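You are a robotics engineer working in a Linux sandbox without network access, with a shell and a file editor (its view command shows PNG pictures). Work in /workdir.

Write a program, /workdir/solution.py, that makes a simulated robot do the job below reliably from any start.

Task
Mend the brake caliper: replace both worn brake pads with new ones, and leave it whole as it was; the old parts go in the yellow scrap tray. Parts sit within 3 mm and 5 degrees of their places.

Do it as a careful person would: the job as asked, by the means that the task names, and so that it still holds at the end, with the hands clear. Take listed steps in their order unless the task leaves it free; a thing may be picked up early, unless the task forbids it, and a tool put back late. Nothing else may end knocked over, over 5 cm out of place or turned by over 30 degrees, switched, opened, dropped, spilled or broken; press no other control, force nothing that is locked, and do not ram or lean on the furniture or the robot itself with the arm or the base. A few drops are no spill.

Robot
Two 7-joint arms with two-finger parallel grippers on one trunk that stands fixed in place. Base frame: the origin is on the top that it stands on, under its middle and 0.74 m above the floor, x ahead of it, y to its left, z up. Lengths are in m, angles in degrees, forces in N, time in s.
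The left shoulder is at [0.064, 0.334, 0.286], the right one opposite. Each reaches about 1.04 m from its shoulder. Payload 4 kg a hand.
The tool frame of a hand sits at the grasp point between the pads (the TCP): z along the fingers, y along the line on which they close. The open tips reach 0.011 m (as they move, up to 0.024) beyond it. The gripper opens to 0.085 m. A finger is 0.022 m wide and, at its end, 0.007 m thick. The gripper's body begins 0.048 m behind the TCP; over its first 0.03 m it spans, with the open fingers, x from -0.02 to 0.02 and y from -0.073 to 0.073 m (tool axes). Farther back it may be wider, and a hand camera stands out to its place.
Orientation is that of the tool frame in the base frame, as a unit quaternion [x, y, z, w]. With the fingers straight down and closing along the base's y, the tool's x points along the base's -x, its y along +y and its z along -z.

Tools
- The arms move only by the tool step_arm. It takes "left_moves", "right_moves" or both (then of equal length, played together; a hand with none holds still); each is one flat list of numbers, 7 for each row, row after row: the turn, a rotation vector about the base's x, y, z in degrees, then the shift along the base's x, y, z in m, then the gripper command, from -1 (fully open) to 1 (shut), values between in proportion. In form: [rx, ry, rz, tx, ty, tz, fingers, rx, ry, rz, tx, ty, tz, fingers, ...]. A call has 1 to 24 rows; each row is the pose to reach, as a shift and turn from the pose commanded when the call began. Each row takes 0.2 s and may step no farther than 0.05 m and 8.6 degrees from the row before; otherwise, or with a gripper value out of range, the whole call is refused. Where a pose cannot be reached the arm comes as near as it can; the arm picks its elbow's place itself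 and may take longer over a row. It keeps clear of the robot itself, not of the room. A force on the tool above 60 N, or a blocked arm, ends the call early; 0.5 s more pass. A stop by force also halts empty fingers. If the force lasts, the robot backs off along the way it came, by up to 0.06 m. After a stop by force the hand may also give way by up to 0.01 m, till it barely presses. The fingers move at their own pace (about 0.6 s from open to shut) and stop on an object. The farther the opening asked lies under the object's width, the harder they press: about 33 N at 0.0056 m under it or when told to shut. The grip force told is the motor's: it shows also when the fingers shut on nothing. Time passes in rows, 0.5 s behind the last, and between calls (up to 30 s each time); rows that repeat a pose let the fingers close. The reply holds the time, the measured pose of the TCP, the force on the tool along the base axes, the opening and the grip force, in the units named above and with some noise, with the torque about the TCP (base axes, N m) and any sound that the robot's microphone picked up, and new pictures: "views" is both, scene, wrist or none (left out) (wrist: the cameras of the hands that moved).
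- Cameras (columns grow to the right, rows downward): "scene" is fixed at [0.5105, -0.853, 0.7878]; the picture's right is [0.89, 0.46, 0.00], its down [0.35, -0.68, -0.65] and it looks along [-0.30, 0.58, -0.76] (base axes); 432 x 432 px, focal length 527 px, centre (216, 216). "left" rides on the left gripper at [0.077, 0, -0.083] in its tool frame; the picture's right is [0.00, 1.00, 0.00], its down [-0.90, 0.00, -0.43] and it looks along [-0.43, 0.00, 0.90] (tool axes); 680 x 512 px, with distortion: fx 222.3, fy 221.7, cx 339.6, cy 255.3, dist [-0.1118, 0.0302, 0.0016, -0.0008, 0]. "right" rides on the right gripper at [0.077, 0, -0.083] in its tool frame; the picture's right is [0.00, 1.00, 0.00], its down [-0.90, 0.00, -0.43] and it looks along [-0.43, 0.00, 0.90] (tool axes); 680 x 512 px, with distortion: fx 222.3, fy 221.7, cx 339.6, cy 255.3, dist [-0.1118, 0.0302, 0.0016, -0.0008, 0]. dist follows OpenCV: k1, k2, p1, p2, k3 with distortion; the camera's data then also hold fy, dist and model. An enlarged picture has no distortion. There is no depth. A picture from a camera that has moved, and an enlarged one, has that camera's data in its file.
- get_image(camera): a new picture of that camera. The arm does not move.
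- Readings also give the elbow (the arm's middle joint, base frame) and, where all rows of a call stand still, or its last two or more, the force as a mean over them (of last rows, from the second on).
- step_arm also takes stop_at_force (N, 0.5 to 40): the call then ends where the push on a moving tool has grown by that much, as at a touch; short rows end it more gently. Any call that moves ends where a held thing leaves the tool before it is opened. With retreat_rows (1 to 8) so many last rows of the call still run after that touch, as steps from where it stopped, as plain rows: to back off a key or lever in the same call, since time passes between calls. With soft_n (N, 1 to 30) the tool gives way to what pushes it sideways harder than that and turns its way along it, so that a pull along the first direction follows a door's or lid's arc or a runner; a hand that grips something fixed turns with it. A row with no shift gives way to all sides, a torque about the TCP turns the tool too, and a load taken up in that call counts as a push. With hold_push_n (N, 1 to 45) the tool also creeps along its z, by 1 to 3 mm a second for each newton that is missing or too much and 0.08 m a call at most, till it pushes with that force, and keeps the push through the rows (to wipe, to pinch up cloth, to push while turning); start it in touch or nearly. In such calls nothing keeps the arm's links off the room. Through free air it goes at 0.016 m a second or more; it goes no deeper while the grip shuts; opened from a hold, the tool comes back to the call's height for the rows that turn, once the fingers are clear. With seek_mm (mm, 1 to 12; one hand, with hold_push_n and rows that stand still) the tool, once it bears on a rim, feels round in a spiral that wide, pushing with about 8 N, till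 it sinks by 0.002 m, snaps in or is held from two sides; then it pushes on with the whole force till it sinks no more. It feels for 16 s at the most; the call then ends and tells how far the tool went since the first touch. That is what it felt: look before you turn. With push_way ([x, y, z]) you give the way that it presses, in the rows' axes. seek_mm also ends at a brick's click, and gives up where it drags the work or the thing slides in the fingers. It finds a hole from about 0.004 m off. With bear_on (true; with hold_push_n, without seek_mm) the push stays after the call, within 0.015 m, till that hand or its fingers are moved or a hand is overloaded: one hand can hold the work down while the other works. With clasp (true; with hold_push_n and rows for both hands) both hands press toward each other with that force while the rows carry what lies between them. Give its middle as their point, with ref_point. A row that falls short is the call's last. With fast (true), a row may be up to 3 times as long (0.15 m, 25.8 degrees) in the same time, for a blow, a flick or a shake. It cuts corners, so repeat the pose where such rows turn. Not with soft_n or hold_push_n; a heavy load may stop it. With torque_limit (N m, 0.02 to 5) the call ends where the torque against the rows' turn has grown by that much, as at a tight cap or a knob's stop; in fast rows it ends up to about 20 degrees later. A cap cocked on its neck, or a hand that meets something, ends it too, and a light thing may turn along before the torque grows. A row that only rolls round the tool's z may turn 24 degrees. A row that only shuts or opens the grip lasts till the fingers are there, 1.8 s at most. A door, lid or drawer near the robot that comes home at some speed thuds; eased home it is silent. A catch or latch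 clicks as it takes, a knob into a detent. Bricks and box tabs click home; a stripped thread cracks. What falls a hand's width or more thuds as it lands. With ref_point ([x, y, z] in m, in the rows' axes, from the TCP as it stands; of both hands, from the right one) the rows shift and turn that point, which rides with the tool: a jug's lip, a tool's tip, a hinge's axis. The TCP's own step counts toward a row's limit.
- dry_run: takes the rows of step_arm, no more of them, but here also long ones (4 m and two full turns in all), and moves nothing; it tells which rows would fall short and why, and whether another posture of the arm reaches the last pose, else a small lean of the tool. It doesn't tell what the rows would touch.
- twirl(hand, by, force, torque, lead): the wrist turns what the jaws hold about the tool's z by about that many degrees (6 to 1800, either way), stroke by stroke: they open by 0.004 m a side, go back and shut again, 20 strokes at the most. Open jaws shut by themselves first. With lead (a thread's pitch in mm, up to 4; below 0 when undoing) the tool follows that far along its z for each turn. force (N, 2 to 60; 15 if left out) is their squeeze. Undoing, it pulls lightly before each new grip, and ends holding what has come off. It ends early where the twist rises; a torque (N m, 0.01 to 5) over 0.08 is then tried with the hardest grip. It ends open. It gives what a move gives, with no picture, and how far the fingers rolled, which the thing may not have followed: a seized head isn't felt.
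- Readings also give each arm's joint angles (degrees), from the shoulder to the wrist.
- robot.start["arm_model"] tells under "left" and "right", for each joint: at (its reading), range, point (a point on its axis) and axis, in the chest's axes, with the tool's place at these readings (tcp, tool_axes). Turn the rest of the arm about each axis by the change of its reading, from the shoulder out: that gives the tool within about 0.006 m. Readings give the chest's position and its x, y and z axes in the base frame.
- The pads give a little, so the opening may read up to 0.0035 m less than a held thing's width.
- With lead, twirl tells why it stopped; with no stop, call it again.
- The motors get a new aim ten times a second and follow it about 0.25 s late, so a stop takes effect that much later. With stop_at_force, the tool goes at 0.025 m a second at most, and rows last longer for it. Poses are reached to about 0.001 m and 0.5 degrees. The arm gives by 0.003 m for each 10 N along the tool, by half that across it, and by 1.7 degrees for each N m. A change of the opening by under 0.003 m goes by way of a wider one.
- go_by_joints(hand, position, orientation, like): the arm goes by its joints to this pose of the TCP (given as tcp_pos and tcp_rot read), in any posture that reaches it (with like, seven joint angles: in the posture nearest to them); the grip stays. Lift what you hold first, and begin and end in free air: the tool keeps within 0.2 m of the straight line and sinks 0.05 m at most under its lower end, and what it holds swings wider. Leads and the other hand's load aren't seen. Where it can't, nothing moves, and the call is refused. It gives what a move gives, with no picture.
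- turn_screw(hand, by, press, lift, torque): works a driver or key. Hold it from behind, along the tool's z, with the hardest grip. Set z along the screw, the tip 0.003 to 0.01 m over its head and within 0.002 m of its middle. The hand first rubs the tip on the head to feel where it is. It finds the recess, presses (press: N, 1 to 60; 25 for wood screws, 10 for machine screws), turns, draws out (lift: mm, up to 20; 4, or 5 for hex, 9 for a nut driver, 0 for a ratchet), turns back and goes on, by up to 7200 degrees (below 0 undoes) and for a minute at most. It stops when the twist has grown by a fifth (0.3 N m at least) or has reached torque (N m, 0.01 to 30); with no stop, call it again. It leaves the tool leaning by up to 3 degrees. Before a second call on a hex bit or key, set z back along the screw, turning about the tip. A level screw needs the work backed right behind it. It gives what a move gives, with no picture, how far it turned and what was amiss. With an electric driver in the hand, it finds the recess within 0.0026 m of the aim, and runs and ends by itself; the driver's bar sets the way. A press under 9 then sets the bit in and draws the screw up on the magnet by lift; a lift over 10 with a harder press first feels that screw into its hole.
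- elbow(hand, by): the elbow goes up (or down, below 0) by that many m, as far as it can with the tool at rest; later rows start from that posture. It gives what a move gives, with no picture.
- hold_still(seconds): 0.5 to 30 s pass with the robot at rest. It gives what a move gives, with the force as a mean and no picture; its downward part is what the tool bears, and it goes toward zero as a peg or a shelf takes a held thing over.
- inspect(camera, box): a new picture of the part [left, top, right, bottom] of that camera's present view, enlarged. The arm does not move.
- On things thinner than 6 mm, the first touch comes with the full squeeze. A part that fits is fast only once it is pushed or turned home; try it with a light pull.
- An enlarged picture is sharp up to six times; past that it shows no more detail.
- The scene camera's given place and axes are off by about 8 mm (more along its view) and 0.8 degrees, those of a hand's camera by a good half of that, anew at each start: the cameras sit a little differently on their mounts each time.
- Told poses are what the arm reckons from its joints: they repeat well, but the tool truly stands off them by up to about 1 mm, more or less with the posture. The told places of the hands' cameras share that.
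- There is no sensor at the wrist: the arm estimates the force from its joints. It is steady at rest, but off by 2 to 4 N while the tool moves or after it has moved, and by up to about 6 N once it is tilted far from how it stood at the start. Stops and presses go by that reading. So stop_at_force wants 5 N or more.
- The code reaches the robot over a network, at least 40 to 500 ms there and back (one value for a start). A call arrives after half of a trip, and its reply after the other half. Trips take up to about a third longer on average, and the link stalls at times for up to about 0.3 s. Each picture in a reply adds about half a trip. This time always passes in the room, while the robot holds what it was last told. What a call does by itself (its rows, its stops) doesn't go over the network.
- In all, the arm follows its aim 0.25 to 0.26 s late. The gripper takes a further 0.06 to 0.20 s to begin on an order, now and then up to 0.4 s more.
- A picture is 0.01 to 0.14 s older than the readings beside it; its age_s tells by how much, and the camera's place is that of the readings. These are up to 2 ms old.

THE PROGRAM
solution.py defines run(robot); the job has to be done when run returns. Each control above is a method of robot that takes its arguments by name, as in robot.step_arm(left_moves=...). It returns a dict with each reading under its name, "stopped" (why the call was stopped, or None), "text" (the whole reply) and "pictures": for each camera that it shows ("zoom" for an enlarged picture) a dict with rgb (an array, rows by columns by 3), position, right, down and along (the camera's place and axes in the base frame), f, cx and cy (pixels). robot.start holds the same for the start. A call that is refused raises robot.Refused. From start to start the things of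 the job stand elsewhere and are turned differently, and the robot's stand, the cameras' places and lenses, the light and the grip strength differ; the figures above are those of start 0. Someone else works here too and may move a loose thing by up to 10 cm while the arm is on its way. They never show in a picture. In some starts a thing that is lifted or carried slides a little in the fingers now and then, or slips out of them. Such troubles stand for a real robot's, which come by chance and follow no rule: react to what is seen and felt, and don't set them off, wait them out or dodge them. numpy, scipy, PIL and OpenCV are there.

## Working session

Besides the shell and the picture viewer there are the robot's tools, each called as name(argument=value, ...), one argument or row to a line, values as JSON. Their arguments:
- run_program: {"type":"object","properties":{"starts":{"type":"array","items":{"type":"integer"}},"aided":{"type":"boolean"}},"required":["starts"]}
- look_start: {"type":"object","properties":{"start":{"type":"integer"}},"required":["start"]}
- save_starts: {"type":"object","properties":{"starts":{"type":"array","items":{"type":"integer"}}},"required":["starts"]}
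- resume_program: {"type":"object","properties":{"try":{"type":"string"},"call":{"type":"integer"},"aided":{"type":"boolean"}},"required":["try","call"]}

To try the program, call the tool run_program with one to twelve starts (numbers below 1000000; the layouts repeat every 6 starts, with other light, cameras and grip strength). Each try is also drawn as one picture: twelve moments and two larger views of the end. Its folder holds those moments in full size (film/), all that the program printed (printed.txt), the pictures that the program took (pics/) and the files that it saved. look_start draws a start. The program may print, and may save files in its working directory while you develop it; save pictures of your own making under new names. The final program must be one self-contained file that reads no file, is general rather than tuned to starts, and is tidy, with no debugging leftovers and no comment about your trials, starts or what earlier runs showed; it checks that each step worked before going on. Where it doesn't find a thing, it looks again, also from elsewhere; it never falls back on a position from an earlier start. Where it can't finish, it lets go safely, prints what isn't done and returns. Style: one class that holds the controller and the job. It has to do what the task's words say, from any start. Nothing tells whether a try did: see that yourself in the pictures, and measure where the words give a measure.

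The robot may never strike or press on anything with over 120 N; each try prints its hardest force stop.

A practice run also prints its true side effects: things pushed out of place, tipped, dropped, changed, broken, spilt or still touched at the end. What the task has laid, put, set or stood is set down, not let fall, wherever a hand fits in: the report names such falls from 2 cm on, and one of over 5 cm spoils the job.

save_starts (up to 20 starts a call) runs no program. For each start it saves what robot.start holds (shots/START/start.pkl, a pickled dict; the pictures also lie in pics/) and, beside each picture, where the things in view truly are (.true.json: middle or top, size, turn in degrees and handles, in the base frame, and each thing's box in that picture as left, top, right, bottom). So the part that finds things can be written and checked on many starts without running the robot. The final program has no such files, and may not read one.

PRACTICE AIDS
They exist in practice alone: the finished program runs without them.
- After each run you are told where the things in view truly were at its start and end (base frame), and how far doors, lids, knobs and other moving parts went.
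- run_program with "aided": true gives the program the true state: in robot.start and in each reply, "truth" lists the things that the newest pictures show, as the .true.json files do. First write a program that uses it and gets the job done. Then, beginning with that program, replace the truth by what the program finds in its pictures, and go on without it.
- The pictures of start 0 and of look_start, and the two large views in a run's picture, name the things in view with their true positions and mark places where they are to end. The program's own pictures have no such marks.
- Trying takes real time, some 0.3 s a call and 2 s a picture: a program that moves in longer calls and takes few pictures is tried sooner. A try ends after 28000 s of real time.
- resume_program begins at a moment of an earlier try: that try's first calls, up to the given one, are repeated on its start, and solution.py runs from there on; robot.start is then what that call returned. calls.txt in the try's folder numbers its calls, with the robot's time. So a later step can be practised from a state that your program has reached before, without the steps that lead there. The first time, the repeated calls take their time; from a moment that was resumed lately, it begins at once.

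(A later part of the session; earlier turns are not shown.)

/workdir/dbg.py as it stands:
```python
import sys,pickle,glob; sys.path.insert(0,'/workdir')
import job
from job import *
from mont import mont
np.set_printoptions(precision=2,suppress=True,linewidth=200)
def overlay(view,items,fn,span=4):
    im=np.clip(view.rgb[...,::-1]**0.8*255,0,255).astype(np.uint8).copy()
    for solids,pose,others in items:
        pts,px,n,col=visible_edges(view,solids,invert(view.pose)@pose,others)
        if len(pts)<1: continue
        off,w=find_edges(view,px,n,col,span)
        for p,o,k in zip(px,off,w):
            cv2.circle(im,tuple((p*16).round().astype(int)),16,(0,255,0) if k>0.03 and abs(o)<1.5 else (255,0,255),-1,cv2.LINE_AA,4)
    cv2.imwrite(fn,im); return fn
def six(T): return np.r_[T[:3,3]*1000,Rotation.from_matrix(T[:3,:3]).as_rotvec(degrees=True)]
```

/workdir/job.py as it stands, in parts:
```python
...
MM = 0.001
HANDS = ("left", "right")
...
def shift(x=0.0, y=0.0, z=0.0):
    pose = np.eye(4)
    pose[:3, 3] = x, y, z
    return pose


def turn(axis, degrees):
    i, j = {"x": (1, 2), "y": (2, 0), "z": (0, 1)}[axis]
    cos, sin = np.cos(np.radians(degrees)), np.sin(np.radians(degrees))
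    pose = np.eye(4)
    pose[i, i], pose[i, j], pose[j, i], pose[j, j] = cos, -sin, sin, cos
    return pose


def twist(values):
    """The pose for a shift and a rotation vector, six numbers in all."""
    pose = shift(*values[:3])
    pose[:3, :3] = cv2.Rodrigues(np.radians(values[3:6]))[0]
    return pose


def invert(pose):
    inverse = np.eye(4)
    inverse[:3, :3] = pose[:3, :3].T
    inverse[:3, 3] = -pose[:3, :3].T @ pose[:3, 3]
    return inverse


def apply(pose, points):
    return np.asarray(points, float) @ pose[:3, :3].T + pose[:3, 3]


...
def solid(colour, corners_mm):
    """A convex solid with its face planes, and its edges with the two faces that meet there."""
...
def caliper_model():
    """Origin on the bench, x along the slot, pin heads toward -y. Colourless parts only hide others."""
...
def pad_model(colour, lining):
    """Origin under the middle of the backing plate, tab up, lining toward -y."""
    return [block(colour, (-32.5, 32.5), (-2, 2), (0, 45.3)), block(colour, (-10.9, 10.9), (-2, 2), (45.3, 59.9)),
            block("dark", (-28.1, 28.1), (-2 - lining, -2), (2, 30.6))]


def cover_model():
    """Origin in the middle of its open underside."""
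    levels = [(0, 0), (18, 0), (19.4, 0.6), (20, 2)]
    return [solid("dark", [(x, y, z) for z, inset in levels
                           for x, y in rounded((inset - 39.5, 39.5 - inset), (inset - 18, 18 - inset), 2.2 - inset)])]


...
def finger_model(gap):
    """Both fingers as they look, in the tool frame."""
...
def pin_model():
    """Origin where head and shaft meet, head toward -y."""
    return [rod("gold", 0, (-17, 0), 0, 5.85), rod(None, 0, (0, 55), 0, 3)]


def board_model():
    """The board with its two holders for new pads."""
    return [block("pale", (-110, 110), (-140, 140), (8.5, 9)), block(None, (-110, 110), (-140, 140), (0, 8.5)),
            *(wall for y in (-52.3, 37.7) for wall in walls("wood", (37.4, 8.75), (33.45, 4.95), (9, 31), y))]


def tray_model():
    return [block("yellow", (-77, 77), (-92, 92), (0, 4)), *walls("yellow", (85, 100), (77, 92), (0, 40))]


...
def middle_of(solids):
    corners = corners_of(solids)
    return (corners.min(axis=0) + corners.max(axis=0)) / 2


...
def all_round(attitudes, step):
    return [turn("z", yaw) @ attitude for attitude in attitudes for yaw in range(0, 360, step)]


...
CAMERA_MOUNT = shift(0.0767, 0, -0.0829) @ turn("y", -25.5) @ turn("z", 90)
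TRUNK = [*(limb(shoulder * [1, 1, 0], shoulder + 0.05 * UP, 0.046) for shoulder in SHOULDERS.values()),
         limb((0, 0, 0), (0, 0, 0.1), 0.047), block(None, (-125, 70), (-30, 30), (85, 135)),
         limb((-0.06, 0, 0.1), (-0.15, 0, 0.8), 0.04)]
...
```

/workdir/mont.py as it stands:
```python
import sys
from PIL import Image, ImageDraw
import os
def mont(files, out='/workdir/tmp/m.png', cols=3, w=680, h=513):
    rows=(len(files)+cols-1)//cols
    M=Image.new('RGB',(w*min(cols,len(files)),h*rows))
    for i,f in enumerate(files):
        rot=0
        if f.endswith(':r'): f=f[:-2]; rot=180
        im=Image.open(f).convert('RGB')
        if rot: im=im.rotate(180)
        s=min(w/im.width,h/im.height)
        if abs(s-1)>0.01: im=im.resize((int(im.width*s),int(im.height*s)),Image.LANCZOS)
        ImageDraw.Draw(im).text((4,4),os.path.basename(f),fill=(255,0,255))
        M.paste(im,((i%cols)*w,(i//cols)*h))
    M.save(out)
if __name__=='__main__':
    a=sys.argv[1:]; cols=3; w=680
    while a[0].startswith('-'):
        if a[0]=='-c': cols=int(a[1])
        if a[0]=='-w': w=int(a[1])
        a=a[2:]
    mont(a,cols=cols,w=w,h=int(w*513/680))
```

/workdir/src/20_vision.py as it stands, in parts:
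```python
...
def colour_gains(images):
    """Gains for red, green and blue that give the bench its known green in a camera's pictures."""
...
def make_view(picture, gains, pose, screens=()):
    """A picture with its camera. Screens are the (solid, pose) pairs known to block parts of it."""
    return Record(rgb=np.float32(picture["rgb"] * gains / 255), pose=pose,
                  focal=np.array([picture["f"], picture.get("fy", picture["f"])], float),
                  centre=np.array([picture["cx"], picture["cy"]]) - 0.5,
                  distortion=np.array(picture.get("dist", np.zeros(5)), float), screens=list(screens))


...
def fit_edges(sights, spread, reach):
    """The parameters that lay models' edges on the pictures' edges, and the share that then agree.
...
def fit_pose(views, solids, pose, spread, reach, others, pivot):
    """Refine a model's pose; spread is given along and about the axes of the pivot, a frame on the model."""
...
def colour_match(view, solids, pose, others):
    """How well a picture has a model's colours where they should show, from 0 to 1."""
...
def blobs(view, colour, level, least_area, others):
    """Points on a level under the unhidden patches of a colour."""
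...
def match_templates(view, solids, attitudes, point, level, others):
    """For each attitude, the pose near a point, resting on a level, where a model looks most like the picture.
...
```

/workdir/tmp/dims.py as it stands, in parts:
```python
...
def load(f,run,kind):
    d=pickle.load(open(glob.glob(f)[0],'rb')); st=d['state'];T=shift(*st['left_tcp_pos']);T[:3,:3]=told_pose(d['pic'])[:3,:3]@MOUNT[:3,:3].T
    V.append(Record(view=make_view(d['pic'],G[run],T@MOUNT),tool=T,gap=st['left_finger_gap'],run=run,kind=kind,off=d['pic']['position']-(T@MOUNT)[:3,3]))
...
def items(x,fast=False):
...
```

run_program(
  starts=[0,1,2,3,4,5],
  aided=true,
)

```text
start 0: the program ran to its end; ended at 23 s after 20 calls; force stops 0; side effects: none; picture: runs/009_start0/film.png
truly, at the start (base frame, m): brake caliper middle [0.228, -0.302, 0.056], turned 95.0 degrees; new brake pad middle [0.249, -0.606, 0.039], turned 80.0 degrees; new brake pad middle [0.16, -0.592, 0.039], turned 80.0 degrees; pad pin middle [0.241, -0.322, 0.098], turned 95.0 degrees; pad pin middle [0.237, -0.28, 0.098], turned 95.0 degrees; dust cover middle [0.228, -0.302, 0.116], turned 95.0 degrees; yellow scrap tray top [0.233, -0.022, 0.004], turned 57.0 degrees; brake pad board middle [0.197, -0.598, 0.016], turned 80.0 degrees; yellow scrap tray middle [0.233, -0.022, 0.02], turned 57.0 degrees
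truly, at the end (base frame, m): brake caliper middle [0.228, -0.302, 0.056], turned 95.0 degrees; new brake pad middle [0.249, -0.606, 0.039], turned 80.0 degrees; new brake pad middle [0.16, -0.592, 0.039], turned 80.0 degrees; pad pin middle [0.241, -0.322, 0.098], turned 95.0 degrees; pad pin middle [0.237, -0.28, 0.098], turned 95.0 degrees; dust cover middle [0.228, -0.302, 0.116], turned 95.0 degrees; yellow scrap tray top [0.233, -0.022, 0.004], turned 57.0 degrees
 t=0.8 left p=[0.4576, -0.0401, 0.4247] F=[1.7, 1.2, -1.2] T=[-0.14, 0.36, -0.07] gap=0.085 gf=0.0 q=[44, 36, 3, 34, -2, 110, 138]  
 t=3.9 left p=[0.4401, 0.1208, 0.466] F=[2.3, -0.5, -1.0] T=[-0.08, 0.51, -0.14] gap=0.085 gf=0.0 q=[41, 18, 21, 56, -7, 107, 67]  
 t=7.0 left p=[0.3595, 0.2504, 0.4696] F=[1.5, -1.3, -1.1] T=[0.07, 0.38, -0.18] gap=0.085 gf=0.1 q=[44, 0, 29, 77, 0, 103, -15]  
 t=8.0 right p=[0.3766, -0.5014, 0.3507] F=[-1.1, -0.5, -1.0] T=[0.13, 0.03, 0.17] gap=0.085 gf=0.0 q=[0, 7, 33, 92, -4, 82, -147]  
 t=11.1 right p=[0.3979, -0.37, 0.4103] F=[-0.8, 0.9, 1.2] T=[0.03, -0.11, 0.03] gap=0.085 gf=0.0 q=[9, 3, 18, 84, -1, 92, -82]  
 t=14.2 right p=[0.3598, -0.2498, 0.4702] F=[-2.0, -2.0, 0.8] T=[0.35, -0.34, 0.12] gap=0.085 gf=0.0 q=[19, 0, 4, 76, 0, 104, -15]  
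 t=18.0 left p=[0.3598, 0.25, 0.4694] F=[0.5, 0.0, -1.6] T=[0.03, 0.11, -0.12] gap=0.0304 gf=0.1 q=[44, 0, 29, 77, 0, 103, -15]  
 t=21.3 right p=[0.3598, -0.25, 0.4701] F=[-2.3, -2.0, 1.0] T=[0.37, -0.35, 0.21] gap=0.0304 gf=0.1 q=[19, 0, 4, 76, 0, 103, -15]

start 1: the program ran to its end; ended at 26 s after 20 calls; force stops 0; side effects: none; picture: runs/009_start1/film.png
truly, at the start (base frame, m): brake caliper middle [0.201, 0.264, 0.056], turned -98.0 degrees; new brake pad middle [0.114, 0.557, 0.039], turned -103.0 degrees; new brake pad middle [0.201, 0.537, 0.039], turned -103.0 degrees; pad pin middle [0.193, 0.286, 0.098], turned -98.0 degrees; pad pin middle [0.187, 0.245, 0.098], turned -98.0 degrees; dust cover middle [0.201, 0.264, 0.116], turned -98.0 degrees; yellow scrap tray top [0.232, 0.002, 0.004], turned -119.0 degrees; brake caliper leaflet middle [0.483, 0.207, 0.133], turned -89.0 degrees; yellow scrap tray middle [0.232, 0.002, 0.02], turned -119.0 degrees
truly, at the end (base frame, m): brake caliper middle [0.201, 0.264, 0.056], turned -98.0 degrees; new brake pad middle [0.114, 0.557, 0.039], turned -103.0 degrees; new brake pad middle [0.201, 0.537, 0.039], turned -103.0 degrees; pad pin middle [0.193, 0.286, 0.098], turned -98.0 degrees; pad pin middle [0.187, 0.245, 0.098], turned -98.0 degrees; dust cover middle [0.201, 0.264, 0.116], turned -98.0 degrees; yellow scrap tray top [0.232, 0.002, 0.004], turned -119.0 degrees; brake caliper leaflet middle [0.483, 0.207, 0.133], turned -89.0 degrees
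 t=0.9 right p=[0.3748, 0.0281, 0.3609] F=[-1.9, 0.5, -1.5] T=[-0.11, -0.26, -0.21] gap=0.0853 gf=0.1 q=[49, 23, 1, 68, 0, 89, 132]  
 t=4.1 right p=[0.3976, -0.1204, 0.4237] F=[0.0, 0.1, -0.4] T=[-0.16, 0.07, -0.08] gap=0.0853 gf=0.0 q=[47, 11, 20, 73, -4, 96, 62]  
 t=7.3 right p=[0.3601, -0.2501, 0.4705] F=[0.7, 2.0, -0.8] T=[-0.24, 0.02, 0.0] gap=0.0853 gf=0.1 q=[43, 0, 28, 76, 0, 104, -15]  
 t=8.3 left p=[0.4141, 0.4704, 0.4191] F=[0.6, 0.1, -1.9] T=[0.1, 0.06, 0.0] gap=0.0853 gf=0.0 q=[9, 10, 38, 77, -6, 95, -151]  
 t=11.5 left p=[0.4064, 0.3499, 0.4467] F=[1.2, 1.2, -0.3] T=[-0.01, 0.09, 0.13] gap=0.0853 gf=0.0 q=[16, 4, 22, 76, -2, 99, -84]  
 t=14.7 left p=[0.3598, 0.25, 0.4698] F=[0.3, 1.3, -0.9] T=[-0.16, -0.16, 0.24] gap=0.0853 gf=0.1 q=[24, 0, 9, 76, 0, 103, -15]  
 t=19.4 left p=[0.3599, 0.2502, 0.4696] F=[-0.2, 0.4, 1.0] T=[0.1, -0.17, 0.22] gap=0.0299 gf=0.0 q=[24, 0, 9, 76, 0, 103, -15]  
 t=23.8 right p=[0.3602, -0.2499, 0.4703] F=[-0.7, 0.7, -1.5] T=[-0.3, -0.22, 0.06] gap=0.0299 gf=0.0 q=[43, 0, 28, 76, 0, 104, -15]

start 2: the program ran to its end; ended at 22 s after 20 calls; force stops 0; side effects: none; picture: runs/009_start2/film.png
truly, at the start (base frame, m): brake caliper middle [0.207, 0.28, 0.056], turned -66.0 degrees; new brake pad middle [0.12, 0.556, 0.039], turned -90.0 degrees; new brake pad middle [0.21, 0.555, 0.039], turned -90.0 degrees; pad pin middle [0.188, 0.295, 0.098], turned -66.0 degrees; pad pin middle [0.205, 0.257, 0.098], turned -66.0 degrees; dust cover middle [0.207, 0.28, 0.116], turned -66.0 degrees; yellow scrap tray top [0.185, 0.01, 0.004], turned -110.0 degrees; brake caliper leaflet middle [0.472, 0.195, 0.133], turned -103.0 degrees; brake pad board middle [0.173, 0.556, 0.016], turned -90.0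 degrees; yellow scrap tray middle [0.185, 0.01, 0.02], turned -110.0 degrees
truly, at the end (base frame, m): brake caliper middle [0.207, 0.28, 0.056], turned -66.0 degrees; new brake pad middle [0.12, 0.556, 0.039], turned -90.0 degrees; new brake pad middle [0.21, 0.555, 0.039], turned -90.0 degrees; pad pin middle [0.188, 0.295, 0.098], turned -66.0 degrees; pad pin middle [0.205, 0.257, 0.098], turned -66.0 degrees; dust cover middle [0.207, 0.28, 0.116], turned -66.0 degrees; yellow scrap tray top [0.185, 0.01, 0.004], turned -110.0 degrees; brake caliper leaflet middle [0.472, 0.195, 0.133], turned -103.0 degrees
 t=1.0 right p=[0.3758, 0.0163, 0.4103] F=[-0.5, 1.1, 0.1] T=[-0.19, -0.19, 0.06] gap=0.0853 gf=0.0 q=[48, 22, 0, 60, 0, 98, 132]  
 t=4.0 right p=[0.3946, -0.1274, 0.4473] F=[0.4, 2.2, 1.2] T=[-0.26, -0.04, 0.04] gap=0.0853 gf=0.0 q=[42, 11, 15, 69, -3, 101, 62]  
 t=7.0 right p=[0.3596, -0.2501, 0.4698] F=[1.3, 1.1, 0.8] T=[-0.15, 0.12, -0.11] gap=0.0853 gf=0.1 q=[38, 0, 24, 77, 0, 103, -14]  
 t=8.1 left p=[0.3726, 0.5463, 0.3799] F=[-1.3, 0.1, -0.1] T=[-0.05, -0.1, 0.2] gap=0.0853 gf=0.1 q=[-12, 9, 28, 84, -4, 88, -140]  
 t=11.1 left p=[0.4033, 0.3893, 0.4266] F=[-0.9, -1.1, 0.8] T=[0.08, -0.09, 0.06] gap=0.0853 gf=0.0 q=[-1, 5, 10, 80, -1, 96, -79]  
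 t=14.1 left p=[0.3599, 0.2502, 0.47] F=[1.2, 1.0, 0.5] T=[-0.1, 0.15, 0.05] gap=0.0853 gf=0.1 q=[11, 1, -4, 76, 0, 104, -15]  
 t=17.5 left p=[0.3599, 0.2503, 0.4702] F=[-0.1, -0.4, 0.5] T=[0.01, -0.06, 0.04] gap=0.03 gf=0.1 q=[11, 1, -4, 76, 0, 103, -15]  
 t=20.8 right p=[0.3596, -0.2497, 0.4697] F=[1.2, 0.1, 0.9] T=[-0.04, 0.14, 0.04] gap=0.0296 gf=0.0 q=[38, 0, 24, 77, 0, 103, -14]

start 3: the program ran to its end; ended at 27 s after 20 calls; force stops 0; side effects: none; picture: runs/009_start3/film.png
truly, at the start (base frame, m): brake caliper middle [0.32, 0.211, 0.056], turned 169.0 degrees; new brake pad middle [0.559, 0.261, 0.039], turned -171.0 degrees; new brake pad middle [0.572, 0.172, 0.039], turned -171.0 degrees; pad pin middle [0.344, 0.218, 0.098], turned 169.0 degrees; pad pin middle [0.302, 0.226, 0.098], turned 169.0 degrees; dust cover middle [0.32, 0.211, 0.116], turned 169.0 degrees; yellow scrap tray top [0.064, 0.166, 0.004], turned 178.0 degrees; brake caliper leaflet middle [0.319, -0.088, 0.133], turned 174.0 degrees; brake pad board middle [0.567, 0.209, 0.016], turned -171.0 degrees; yellow scrap tray middle [0.064, 0.166, 0.02], turned 178.0 degrees
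truly, at the end (base frame, m): brake caliper middle [0.32, 0.211, 0.056], turned 169.0 degrees; new brake pad middle [0.559, 0.261, 0.039], turned -171.0 degrees; new brake pad middle [0.572, 0.172, 0.039], turned -171.0 degrees; pad pin middle [0.344, 0.218, 0.098], turned 169.0 degrees; pad pin middle [0.302, 0.226, 0.098], turned 169.0 degrees; dust cover middle [0.32, 0.211, 0.116], turned 169.0 degrees; yellow scrap tray top [0.064, 0.166, 0.004], turned 178.0 degrees; brake caliper leaflet middle [0.319, -0.088, 0.133], turned 174.0 degrees
 t=1.1 right p=[0.376, 0.0085, 0.3277] F=[-1.6, 0.4, 0.8] T=[-0.17, -0.2, -0.13] gap=0.0851 gf=0.1 q=[46, 21, -1, 77, 0, 82, 133]  
 t=4.3 right p=[0.3976, -0.1276, 0.4052] F=[-3.3, -0.3, 0.3] T=[0.02, -0.58, -0.12] gap=0.0851 gf=0.1 q=[42, 11, 14, 77, -3, 93, 62]  
 t=7.6 right p=[0.3597, -0.2501, 0.4697] F=[-0.4, -0.1, 0.1] T=[0.0, -0.08, -0.17] gap=0.0851 gf=0.0 q=[37, 0, 23, 77, 0, 104, -15]  
 t=8.6 left p=[0.3832, 0.4965, 0.3817] F=[-0.9, -0.1, -0.6] T=[-0.08, -0.19, -0.22] gap=0.0851 gf=0.1 q=[-4, 6, 27, 86, -3, 88, -149]  
 t=11.9 left p=[0.3982, 0.3663, 0.4264] F=[-0.6, -0.3, -0.5] T=[-0.08, 0.02, -0.11] gap=0.0851 gf=0.0 q=[5, 3, 12, 81, 0, 96, -83]  
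 t=15.1 left p=[0.3596, 0.2491, 0.4705] F=[-1.8, 0.0, -0.5] T=[0.06, -0.16, -0.25] gap=0.0851 gf=0.0 q=[15, 1, 0, 76, 0, 103, -15]  
 t=20.2 left p=[0.3597, 0.2494, 0.4703] F=[-1.6, -0.1, -0.3] T=[0.09, -0.14, -0.2] gap=0.0297 gf=0.1 q=[15, 1, 0, 76, 0, 103, -15]  
 t=24.7 right p=[0.3598, -0.2499, 0.4698] F=[-1.8, -0.4, 0.9] T=[0.07, -0.28, -0.22] gap=0.03 gf=0.0 q=[37, 0, 23, 77, 0, 103, -14]

start 4: the program ran to its end; ended at 22 s after 20 calls; force stops 0; side effects: none; picture: runs/009_start4/film.png
truly, at the start (base frame, m): brake caliper middle [0.208, -0.311, 0.056], turned 83.0 degrees; new brake pad middle [0.26, -0.584, 0.039], turned 87.0 degrees; new brake pad middle [0.17, -0.579, 0.039], turned 87.0 degrees; pad pin middle [0.216, -0.333, 0.098], turned 83.0 degrees; pad pin middle [0.221, -0.292, 0.098], turned 83.0 degrees; dust cover middle [0.208, -0.311, 0.116], turned 83.0 degrees; yellow scrap tray top [0.206, -0.013, 0.004], turned 84.0 degrees; brake pad board middle [0.207, -0.581, 0.016], turned 87.0 degrees; yellow scrap tray middle [0.206, -0.013, 0.02], turned 84.0 degrees
truly, at the end (base frame, m): brake caliper middle [0.208, -0.311, 0.056], turned 83.0 degrees; new brake pad middle [0.26, -0.584, 0.039], turned 87.0 degrees; new brake pad middle [0.17, -0.579, 0.039], turned 87.0 degrees; pad pin middle [0.216, -0.333, 0.098], turned 83.0 degrees; pad pin middle [0.221, -0.292, 0.098], turned 83.0 degrees; dust cover middle [0.208, -0.311, 0.116], turned 83.0 degrees; yellow scrap tray top [0.206, -0.013, 0.004], turned 84.0 degrees
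 t=1.3 left p=[0.4592, -0.0085, 0.406] F=[0.4, -0.1, -0.9] T=[-0.03, 0.07, -0.02] gap=0.0851 gf=0.1 q=[37, 31, -6, 46, 3, 103, 138]  
 t=4.3 left p=[0.4333, 0.1351, 0.452] F=[0.4, -2.1, -0.4] T=[0.46, -0.18, -0.05] gap=0.0851 gf=0.3 q=[34, 16, 10, 62, -3, 103, 65]  
 t=7.3 left p=[0.3601, 0.2502, 0.4698] F=[-0.5, -2.5, -1.4] T=[0.36, -0.32, -0.03] gap=0.0851 gf=0.0 q=[33, 0, 19, 76, 0, 104, -14]  
 t=8.3 right p=[0.4165, -0.6265, 0.3421] F=[0.4, 0.9, -0.2] T=[-0.05, 0.03, -0.09] gap=0.0851 gf=0.0 q=[-32, 21, 12, 74, -4, 85, -136]  
 t=11.3 right p=[0.443, -0.413, 0.4135] F=[-0.1, 0.0, 0.8] T=[-0.11, -0.06, 0.1] gap=0.0851 gf=0.1 q=[-18, 11, -8, 75, 2, 94, -79]  
 t=14.3 right p=[0.36, -0.2495, 0.4702] F=[0.0, -1.6, -1.5] T=[0.28, -0.17, -0.04] gap=0.0851 gf=0.2 q=[-7, 2, -23, 75, 0, 104, -15]  
 t=17.4 left p=[0.3596, 0.2502, 0.4697] F=[0.5, -0.4, -1.2] T=[-0.01, -0.11, 0.03] gap=0.0308 gf=0.0 q=[33, 0, 18, 76, 0, 104, -14]  
 t=20.4 right p=[0.3599, -0.25, 0.4703] F=[0.4, -1.6, -1.2] T=[0.34, -0.07, -0.07] gap=0.03 gf=0.1 q=[-8, 2, -23, 75, 0, 104, -15]

start 5: the program ran to its end; ended at 24 s after 20 calls; force stops 0; side effects: none; picture: runs/009_start5/film.png
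truly, at the start (base frame, m): brake caliper middle [0.204, 0.25, 0.056], turned -98.0 degrees; new brake pad middle [0.111, 0.536, 0.039], turned -86.0 degrees; new brake pad middle [0.201, 0.542, 0.039], turned -86.0 degrees; pad pin middle [0.196, 0.273, 0.098], turned -98.0 degrees; pad pin middle [0.19, 0.231, 0.098], turned -98.0 degrees; dust cover middle [0.204, 0.25, 0.116], turned -98.0 degrees; yellow scrap tray top [0.195, -0.015, 0.004], turned -88.0 degrees; brake caliper leaflet middle [0.462, 0.219, 0.133], turned -87.0 degrees; yellow scrap tray middle [0.195, -0.015, 0.02], turned -88.0 degrees; brake pad board middle [0.164, 0.539, 0.016], turned -86.0 degrees
truly, at the end (base frame, m): brake caliper middle [0.204, 0.25, 0.056], turned -98.0 degrees; new brake pad middle [0.111, 0.536, 0.039], turned -86.0 degrees; new brake pad middle [0.201, 0.542, 0.039], turned -86.0 degrees; pad pin middle [0.196, 0.273, 0.098], turned -98.0 degrees; pad pin middle [0.19, 0.231, 0.098], turned -98.0 degrees; dust cover middle [0.204, 0.25, 0.116], turned -98.0 degrees; yellow scrap tray top [0.195, -0.015, 0.004], turned -88.0 degrees; brake caliper leaflet middle [0.462, 0.219, 0.133], turned -87.0 degrees
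 t=1.0 right p=[0.3757, 0.0227, 0.4157] F=[-1.2, -0.3, -1.1] T=[-0.01, -0.1, -0.14] gap=0.0852 gf=0.0 q=[48, 23, 0, 58, 0, 99, 132]  
 t=4.2 right p=[0.3953, -0.1247, 0.4505] F=[-0.7, 0.0, -0.2] T=[0.08, 0.03, -0.12] gap=0.0852 gf=0.0 q=[43, 11, 16, 68, -3, 101, 62]  
 t=7.3 right p=[0.3598, -0.2505, 0.4702] F=[-1.2, -0.3, -0.3] T=[0.18, -0.08, -0.04] gap=0.0852 gf=0.2 q=[38, 0, 24, 77, 0, 103, -15]  
 t=8.2 left p=[0.42, 0.4654, 0.3603] F=[-0.7, -0.6, -0.7] T=[0.13, -0.17, 0.11] gap=0.0852 gf=0.1 q=[29, 15, 65, 87, -13, 86, -144]  
 t=11.3 left p=[0.4114, 0.3471, 0.4172] F=[-0.2, 0.4, -0.7] T=[0.0, -0.13, 0.22] gap=0.0852 gf=0.0 q=[36, 5, 44, 82, -4, 94, -82]  
 t=14.4 left p=[0.3602, 0.2495, 0.4709] F=[0.5, -0.4, 0.6] T=[0.18, 0.15, 0.29] gap=0.0852 gf=0.1 q=[44, 0, 29, 77, 0, 103, -14]  
 t=18.5 left p=[0.3598, 0.2498, 0.4706] F=[0.3, 0.8, 0.1] T=[0.09, 0.05, 0.16] gap=0.0304 gf=0.1 q=[44, 0, 29, 77, 0, 104, -14]  
 t=22.2 right p=[0.3601, -0.2502, 0.47] F=[-1.7, 0.6, -1.5] T=[-0.05, -0.15, -0.1] gap=0.0304 gf=0.0 q=[38, 0, 24, 77, 0, 103, -14]
```

```bash
cd /workdir; ls runs
```

```text
002_start1
003_start1
004_start3
005_start3
006_start3
007_start9
008_start7
009_start0
009_start1
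009_start2
009_start3
009_start4
009_start5
```

```bash
cd /workdir && python3 mont.py -c 3 -w 680 runs/009_start0/d/01_right_wide.png runs/009_start1/d/00_left_wide.png runs/009_start2/d/00_left_wide.png runs/009_start3/d/00_left_wide.png runs/009_start4/d/01_right_wide.png runs/009_start5/d/01_right_wide.png
```

```text
(no output)
```

View /workdir/tmp/m.png

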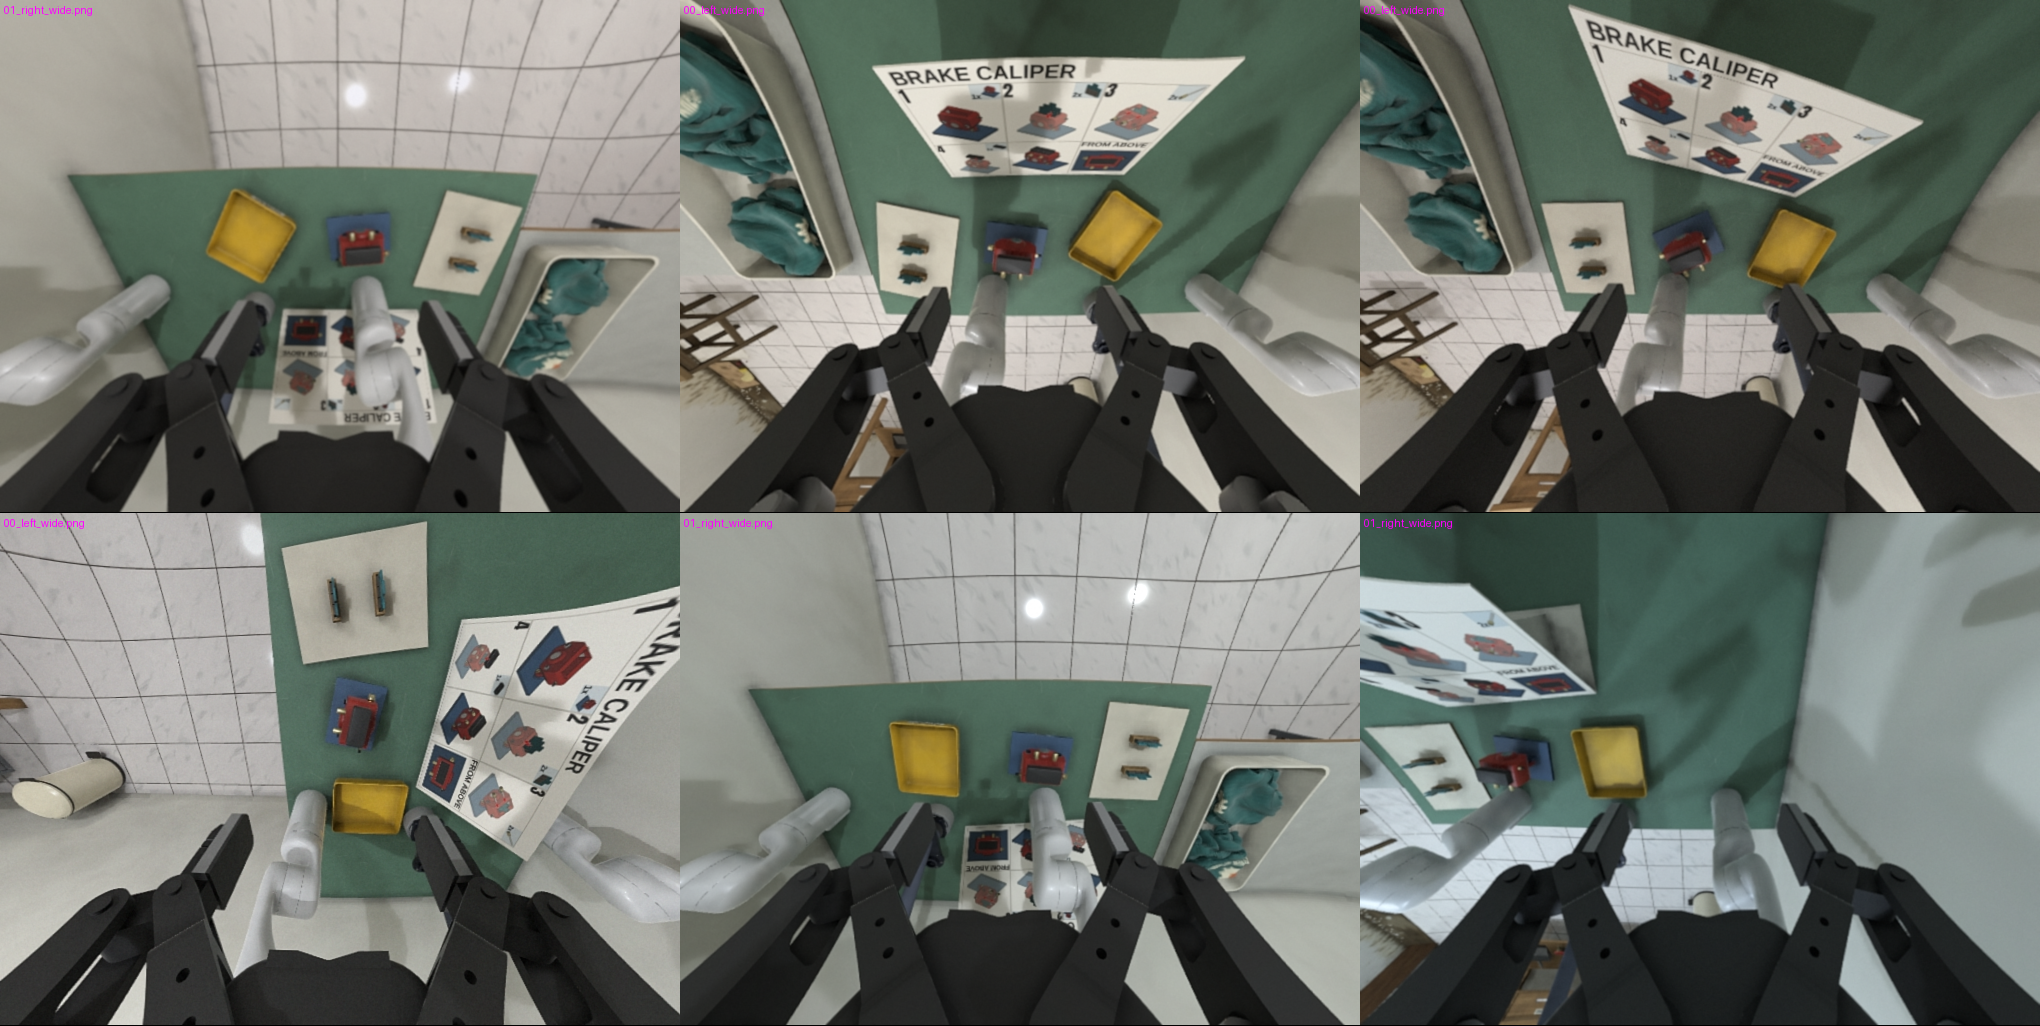

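```bash
cd /workdir && cat > tmp/t.py <<'E'
import sys,time; sys.path.insert(0,'/workdir')
from dbg import *
def L(s,n): return pickle.load(open(glob.glob(f'runs/009_start{s}/d/*_{n}.pkl')[0],'rb'))
def tcp(d,h):
    s=d['state']; T=shift(*s[h+'_tcp_pos']); T[:3,:3]=Rotation.from_quat(s[h+'_tcp_rot']).as_matrix(); return T
mv=lambda S,T:[solid(p.colour,apply(T,p.corners)/MM) for p in S]
M={'caliper':(caliper_model()+mv(cover_model(),shift(z=.106))+mv(pin_model(),shift(.021,-.03,.098))+mv(pin_model(),shift(-.021,-.03,.098)),'red'),
   'tray':(tray_model(),'yellow'),
   'board':(board_model()+mv(pad_model('teal',5),shift(0,-.0502,.009))+mv(pad_model('teal',5),shift(0,.0398,.009)),'teal')}
O=[(p,np.eye(4)) for p in TRUNK]; F=[]
for s in range(6):
  for h in HANDS:
    d=L(s,h+'_wide'); g=colour_gains([d['pic']['rgb']])
    S=[(make_view(e['pic'],g,np.eye(4)),finger_model(e['state'][h+'_finger_gap']),lambda v:invert(CAMERA_MOUNT@twist(v)),()) for e in (L(s,h+'_open'),L(s,h+'_half'))]
    v,sh=fit_edges(S,[.005]*3+[.5]*3,.008); mount=CAMERA_MOUNT@twist(v)
    print(s,h,g,six(twist(v)),round(sh,2))
    V=lambda d:make_view(d['pic'],g,tcp(d,h)@mount,[(p,tcp(d,h)) for p in finger_model(d['state'][h+'_finger_gap'])])
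    w=V(d)
    for n,(sol,col) in M.items():
        t=time.time()
        key=[p for p in sol if p.colour==col]
        B=blobs(w,col,middle_of(key)[2],1.5e-4,O)
        m=sorted([match_templates(w,sol,all_round([np.eye(4)],15),b,0,O)[0] for b in B],key=lambda m:-m[0])
        tr=[t for t in d['truth'] if t['name'].endswith(n) and 'centre' in t]
        if not m or not tr: print('  ',n,'none',len(m),len(tr)); continue
        T=shift(*tr[0]['centre'][:2])@turn('z',tr[0]['yaw'])
        z=V(L(s,h+'_'+n)); out=[]
        for P in (m[0][1],m[0][1]@turn('z',180)):
            P,sh=fit_pose([z],sol,P,[.02,.02,.005,1,1,10],.02,O,np.eye(4)); out.append((round(colour_match(z,sol,P,O),2),round(sh,2),six(invert(T)@P).round(0)[[0,1,2,5]]))
        print('  ',n,len(B),np.round([x[0] for x in m[:3]],2),six(invert(T)@m[0][1]).round(0)[[0,1,5]],*[f'{a} {b} {c}' for a,b,c in out],round(time.time()-t,1))
E
python3 tmp/t.py
```

```text
0 left [0.97 1.   1.03] [-1.21 -1.78 -8.25 -0.07  0.24 -0.27] 0.93
   caliper 3 [0.72 0.22 0.2 ] [-4.  0. -5.] 0.84 0.83 [-3.  2. -2.  0.] 0.67 0.78 [  -3.    2.   -2. -180.] 1.3
   tray none 1 0
   board none 3 0
0 right [0.97 0.99 1.05] [ 1.23 -1.85  3.21 -0.16 -0.26 -0.06] 0.91
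   caliper 5 [0.71 0.26 0.25] [ 4.  4. -5.] 0.86 0.82 [ 1.  1. -1.  0.] 0.68 0.79 [   1.    1.   -1. -180.] 2.0
   tray none 1 0
   board none 8 0
1 left [0.96 0.99 1.05] [ -1.96   3.4  -10.05  -0.19  -0.03   0.09] 0.93
   caliper 6 [0.69 0.18 0.18] [ 0. -4. -7.] 0.93 0.9 [-0. -2. -2.  0.] 0.7 0.92 [  -0.   -2.   -2. -180.] 2.2
   tray none 1 0
   board none 8 0
1 right [0.94 1.   1.05] [-3.35 -0.17 -5.25 -0.   -0.    0.01] 0.98
   caliper 6 [0.7  0.18 0.15] [-8. -5.  8.] 0.89 0.85 [-3. -2. -2.  0.] 0.69 0.77 [  -3.   -2.   -2. -180.] 2.2
   tray none 1 0
   board none 6 0
2 left [0.96 0.99 1.05] [-2.54  5.6  -3.41 -0.25  0.15 -0.35] 0.94
   caliper 6 [0.7  0.17 0.17] [-2. -2.  6.] 0.93 0.95 [-1.  0. -3.  0.] 0.72 0.96 [  -1.    0.   -3. -180.] 2.2
   tray none 1 0
   board none 7 0
2 right [0.95 1.   1.06] [ 1.01  2.43 -7.64 -0.07 -0.32  0.3 ] 0.95
   caliper 2 [0.62 0.17] [-7. -4.  6.] 0.83 0.92 [-5. -1. -2.  0.] 0.66 0.86 [  -5.   -1.   -2. -180.] 1.0
   tray none 1 0
   board none 1 0
3 left [0.99 0.99 1.02] [ 2.37 -1.36  5.64  0.05  0.02 -0.41] 0.95
   caliper 8 [0.74 0.35 0.27] [ 2.  0. -4.] 0.91 0.96 [-1.  0.  0.  0.] 0.71 0.93 [  -1.    0.    0. -180.] 2.9
   tray none 1 0
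   board none 2 0
3 right [0.96 1.01 1.02] [-0.15  1.41 -4.1   0.01 -0.08 -0.6 ] 0.88
   caliper 2 [0.75 0.18] [ 3. -4. -4.] 0.88 0.77 [ 3. -5. -4.  0.] 0.71 0.76 [  2.  -5.  -4. 180.] 1.1
   tray none 1 0
   board none 2 0
4 left [0.97 0.99 1.04] [  1.84   0.78 -10.94   0.19  -0.14   0.18] 0.92
   caliper 3 [0.73 0.22 0.19] [-9.  2.  7.] 0.88 0.79 [-5.  2. -3.  0.] 0.69 0.71 [  -4.    2.   -2. -180.] 1.3
   tray none 1 0
   board none 4 0
4 right [1.   0.99 1.01] [ 5.94  2.8  -5.34  0.01  0.08  0.21] 0.93
   caliper 3 [0.69 0.25 0.25] [-0.  4.  7.] 0.86 0.89 [ 0.  2. -1.  0.] 0.68 0.81 [   0.    2.   -1. -180.] 1.4
   tray none 1 0
   board none 5 0
5 left [0.99 0.98 1.03] [-4.7  -0.74  3.    0.26  0.05 -0.22] 0.96
   caliper 6 [0.69 0.19 0.17] [ 4. -5. -7.] 0.93 0.89 [ 0. -3. -1. -0.] 0.7 0.87 [  0.  -3.  -1. 180.] 2.3
   tray none 1 0
   board none 7 0
5 right [1.05 0.98 0.96] [-2.73  1.82 -6.13 -0.23  0.15 -0.05] 0.94
   caliper 6 [0.71 0.17 0.15] [-8. -4.  8.] 0.9 0.81 [-4. -2. -1. -0.] 0.69 0.75 [ -4.  -2.  -1. 180.] 2.3
   tray none 1 0
   board none 4 0
```

```bash
cd /workdir && python3 - <<'E'
s=open('tmp/t.py').read()
s=s.replace("""        tr=[t for t in d['truth'] if t['name'].endswith(n) and 'centre' in t]""","""        if n=='caliper': continue
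        x=TR[n][s]; tr=[dict(centre=x[:2],yaw=x[2])]""")
s=s.replace("O=[","TR={'tray':[(.233,-.022,57),(.232,.002,-119),(.185,.01,-110),(.064,.166,178),(.206,-.013,84),(.195,-.015,-88)],'board':[(.197,-.598,80),(.165,.545,-103),(.173,.556,-90),(.567,.209,-171),(.207,-.581,87),(.164,.539,-86)]}; del M['caliper']\nO=[")
s=s.replace("    print(s,h,g,six(twist(v)),round(sh,2))\n","").replace("print('  ',n,","print(s,h,n,")
open('tmp/t.py','w').write(s)
E
python3 tmp/t.py
```

```text
Traceback (most recent call last):
  File "/workdir/tmp/t.py", line 28, in <module>
    z=V(L(s,h+'_'+n)); out=[]
        ~^^^^^^^^^^^
  File "/workdir/tmp/t.py", line 3, in L
    def L(s,n): return pickle.load(open(glob.glob(f'runs/009_start{s}/d/*_{n}.pkl')[0],'rb'))
                                        ~~~~~~~~~~~~~~~~~~~~~~~~~~~~~~~~~~~~~~~~~~~^^^
IndexError: list index out of range
```

```bash
cd /workdir && sed -i "s/z=V(L(s,h+'_'+n))/z=w/" tmp/t.py && python3 tmp/t.py
```

```text
0 left tray 1 [0.9] [-5.  1.  3.] 0.93 0.66 [ 0.  3. -1. -0.] 0.93 0.66 [  0.   3.  -1. 180.] 0.4
0 left board 3 [0.28 0.26 0.25] [ 47. 246.  10.] 0.14 0.17 [ 44. 248.   0.  10.] 0.18 0.0 [  46.  248.    0. -170.] 1.4
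0 right tray 1 [0.89] [ 0. 10.  3.] 0.93 0.73 [ 2.  3. -1. -1.] 0.93 0.73 [  2.   3.  -1. 179.] 0.4
0 right board 8 [0.67 0.64 0.38] [ 7.  0. -5.] 0.71 0.99 [1. 0. 1. 0.] 0.4 0.79 [   1.    0.    1. -180.] 3.3
1 left tray 1 [0.94] [  5.   2. 179.] 0.93 0.65 [ -1.   0.  -0. 180.] 0.93 0.65 [-1.  0. -0. -0.] 0.5
1 left board 8 [0.71 0.6  0.5 ] [-3.  2. -2.] 0.72 0.86 [-1. -1.  0.  0.] 0.59 0.64 [ -1.  -9.  -0. 180.] 4.2
1 right tray 1 [0.9] [ -4.  -2. 179.] 0.91 0.67 [ -2.   1.  -2. 179.] 0.91 0.66 [-2.  1. -2. -1.] 0.4
1 right board 6 [0.64 0.58 0.37] [ 3.  4. -2.] 0.72 0.93 [-2.  0.  0.  0.] 0.62 0.74 [ -2. -11.   0. 179.] 3.1
2 left tray 1 [0.87] [   4.    5. -175.] 0.91 0.57 [  -2.    7.    1. -180.] 0.91 0.57 [-2.  7.  1.  0.] 0.4
2 left board 7 [0.69 0.62 0.4 ] [ 2.  6. -0.] 0.67 0.84 [-0.  3.  0. -0.] 0.53 0.67 [  0.  -5.   0. 179.] 3.2
2 right tray 1 [0.86] [  -3.   -7. -175.] 0.89 0.61 [   0.    4.   -1. -178.] 0.88 0.62 [ 0.  5. -0.  2.] 0.4
2 right board 1 [0.28] [379. 242.  30.] 0.19 0.3 [378. 244.   0.  32.] 0.22 0.31 [ 382.  242.   -0. -150.] 0.7
3 left tray 1 [0.91] [   6.    4. -178.] 0.92 0.58 [ -2.  -0.   0. 180.] 0.92 0.59 [-2. -0.  0. -0.] 0.4
3 left board 2 [0.62 0.35] [6. 1. 6.] 0.71 0.97 [-0.  0.  1. -0.] 0.47 0.92 [ -0.   0.   1. 180.] 1.2
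3 right tray 1 [0.8] [  10.   -6. -178.] 0.88 0.55 [  0.   3.  -0. 179.] 0.88 0.58 [ 0.  3. -0. -0.] 0.3
3 right board 2 [0.68 0.64] [4. 6. 6.] 0.81 0.95 [ 1.  1. -0. -0.] 0.61 0.63 [  1.  -6.  -1. 179.] 1.6
4 left tray 1 [0.88] [-4.  4.  6.] 0.91 0.62 [-0.  6. -2.  2.] 0.91 0.62 [  -0.    6.   -2. -178.] 0.6
4 left board 4 [0.63 0.59 0.33] [2. 4. 3.] 0.71 0.99 [-0. -1.  0. -0.] 0.38 0.79 [  0.  -1.   0. 180.] 2.1
4 right tray 1 [0.89] [6. 5. 6.] 0.92 0.57 [ 3.  4. -2.  0.] 0.92 0.58 [   3.    4.   -2. -179.] 0.6
4 right board 5 [0.76 0.63 0.38] [ 4. -2.  3.] 0.77 0.94 [ 1. -1.  0. -0.] 0.72 0.66 [  1. -11.   1. 179.] 2.2
5 left tray 1 [0.92] [  6.  -4. 178.] 0.91 0.58 [  1.   1.  -0. 178.] 0.91 0.58 [ 2.  1. -1. -1.] 0.4
5 left board 7 [0.73 0.62 0.41] [-2.  2. -4.] 0.68 0.81 [-1. -1.  0. -0.] 0.52 0.74 [ -1.  -8.  -0. 179.] 2.8
5 right tray 1 [0.9] [ -5.  -0. 178.] 0.9 0.6 [  3.   1.  -1. 179.] 0.9 0.6 [ 3.  1. -1. -1.] 0.3
5 right board 4 [0.38 0.3  0.27] [196. 307. 176.] 0.23 0.24 [199. 322.  -0. 178.] 0.22 0.36 [198. 322.  -0.  -2.] 1.9
```

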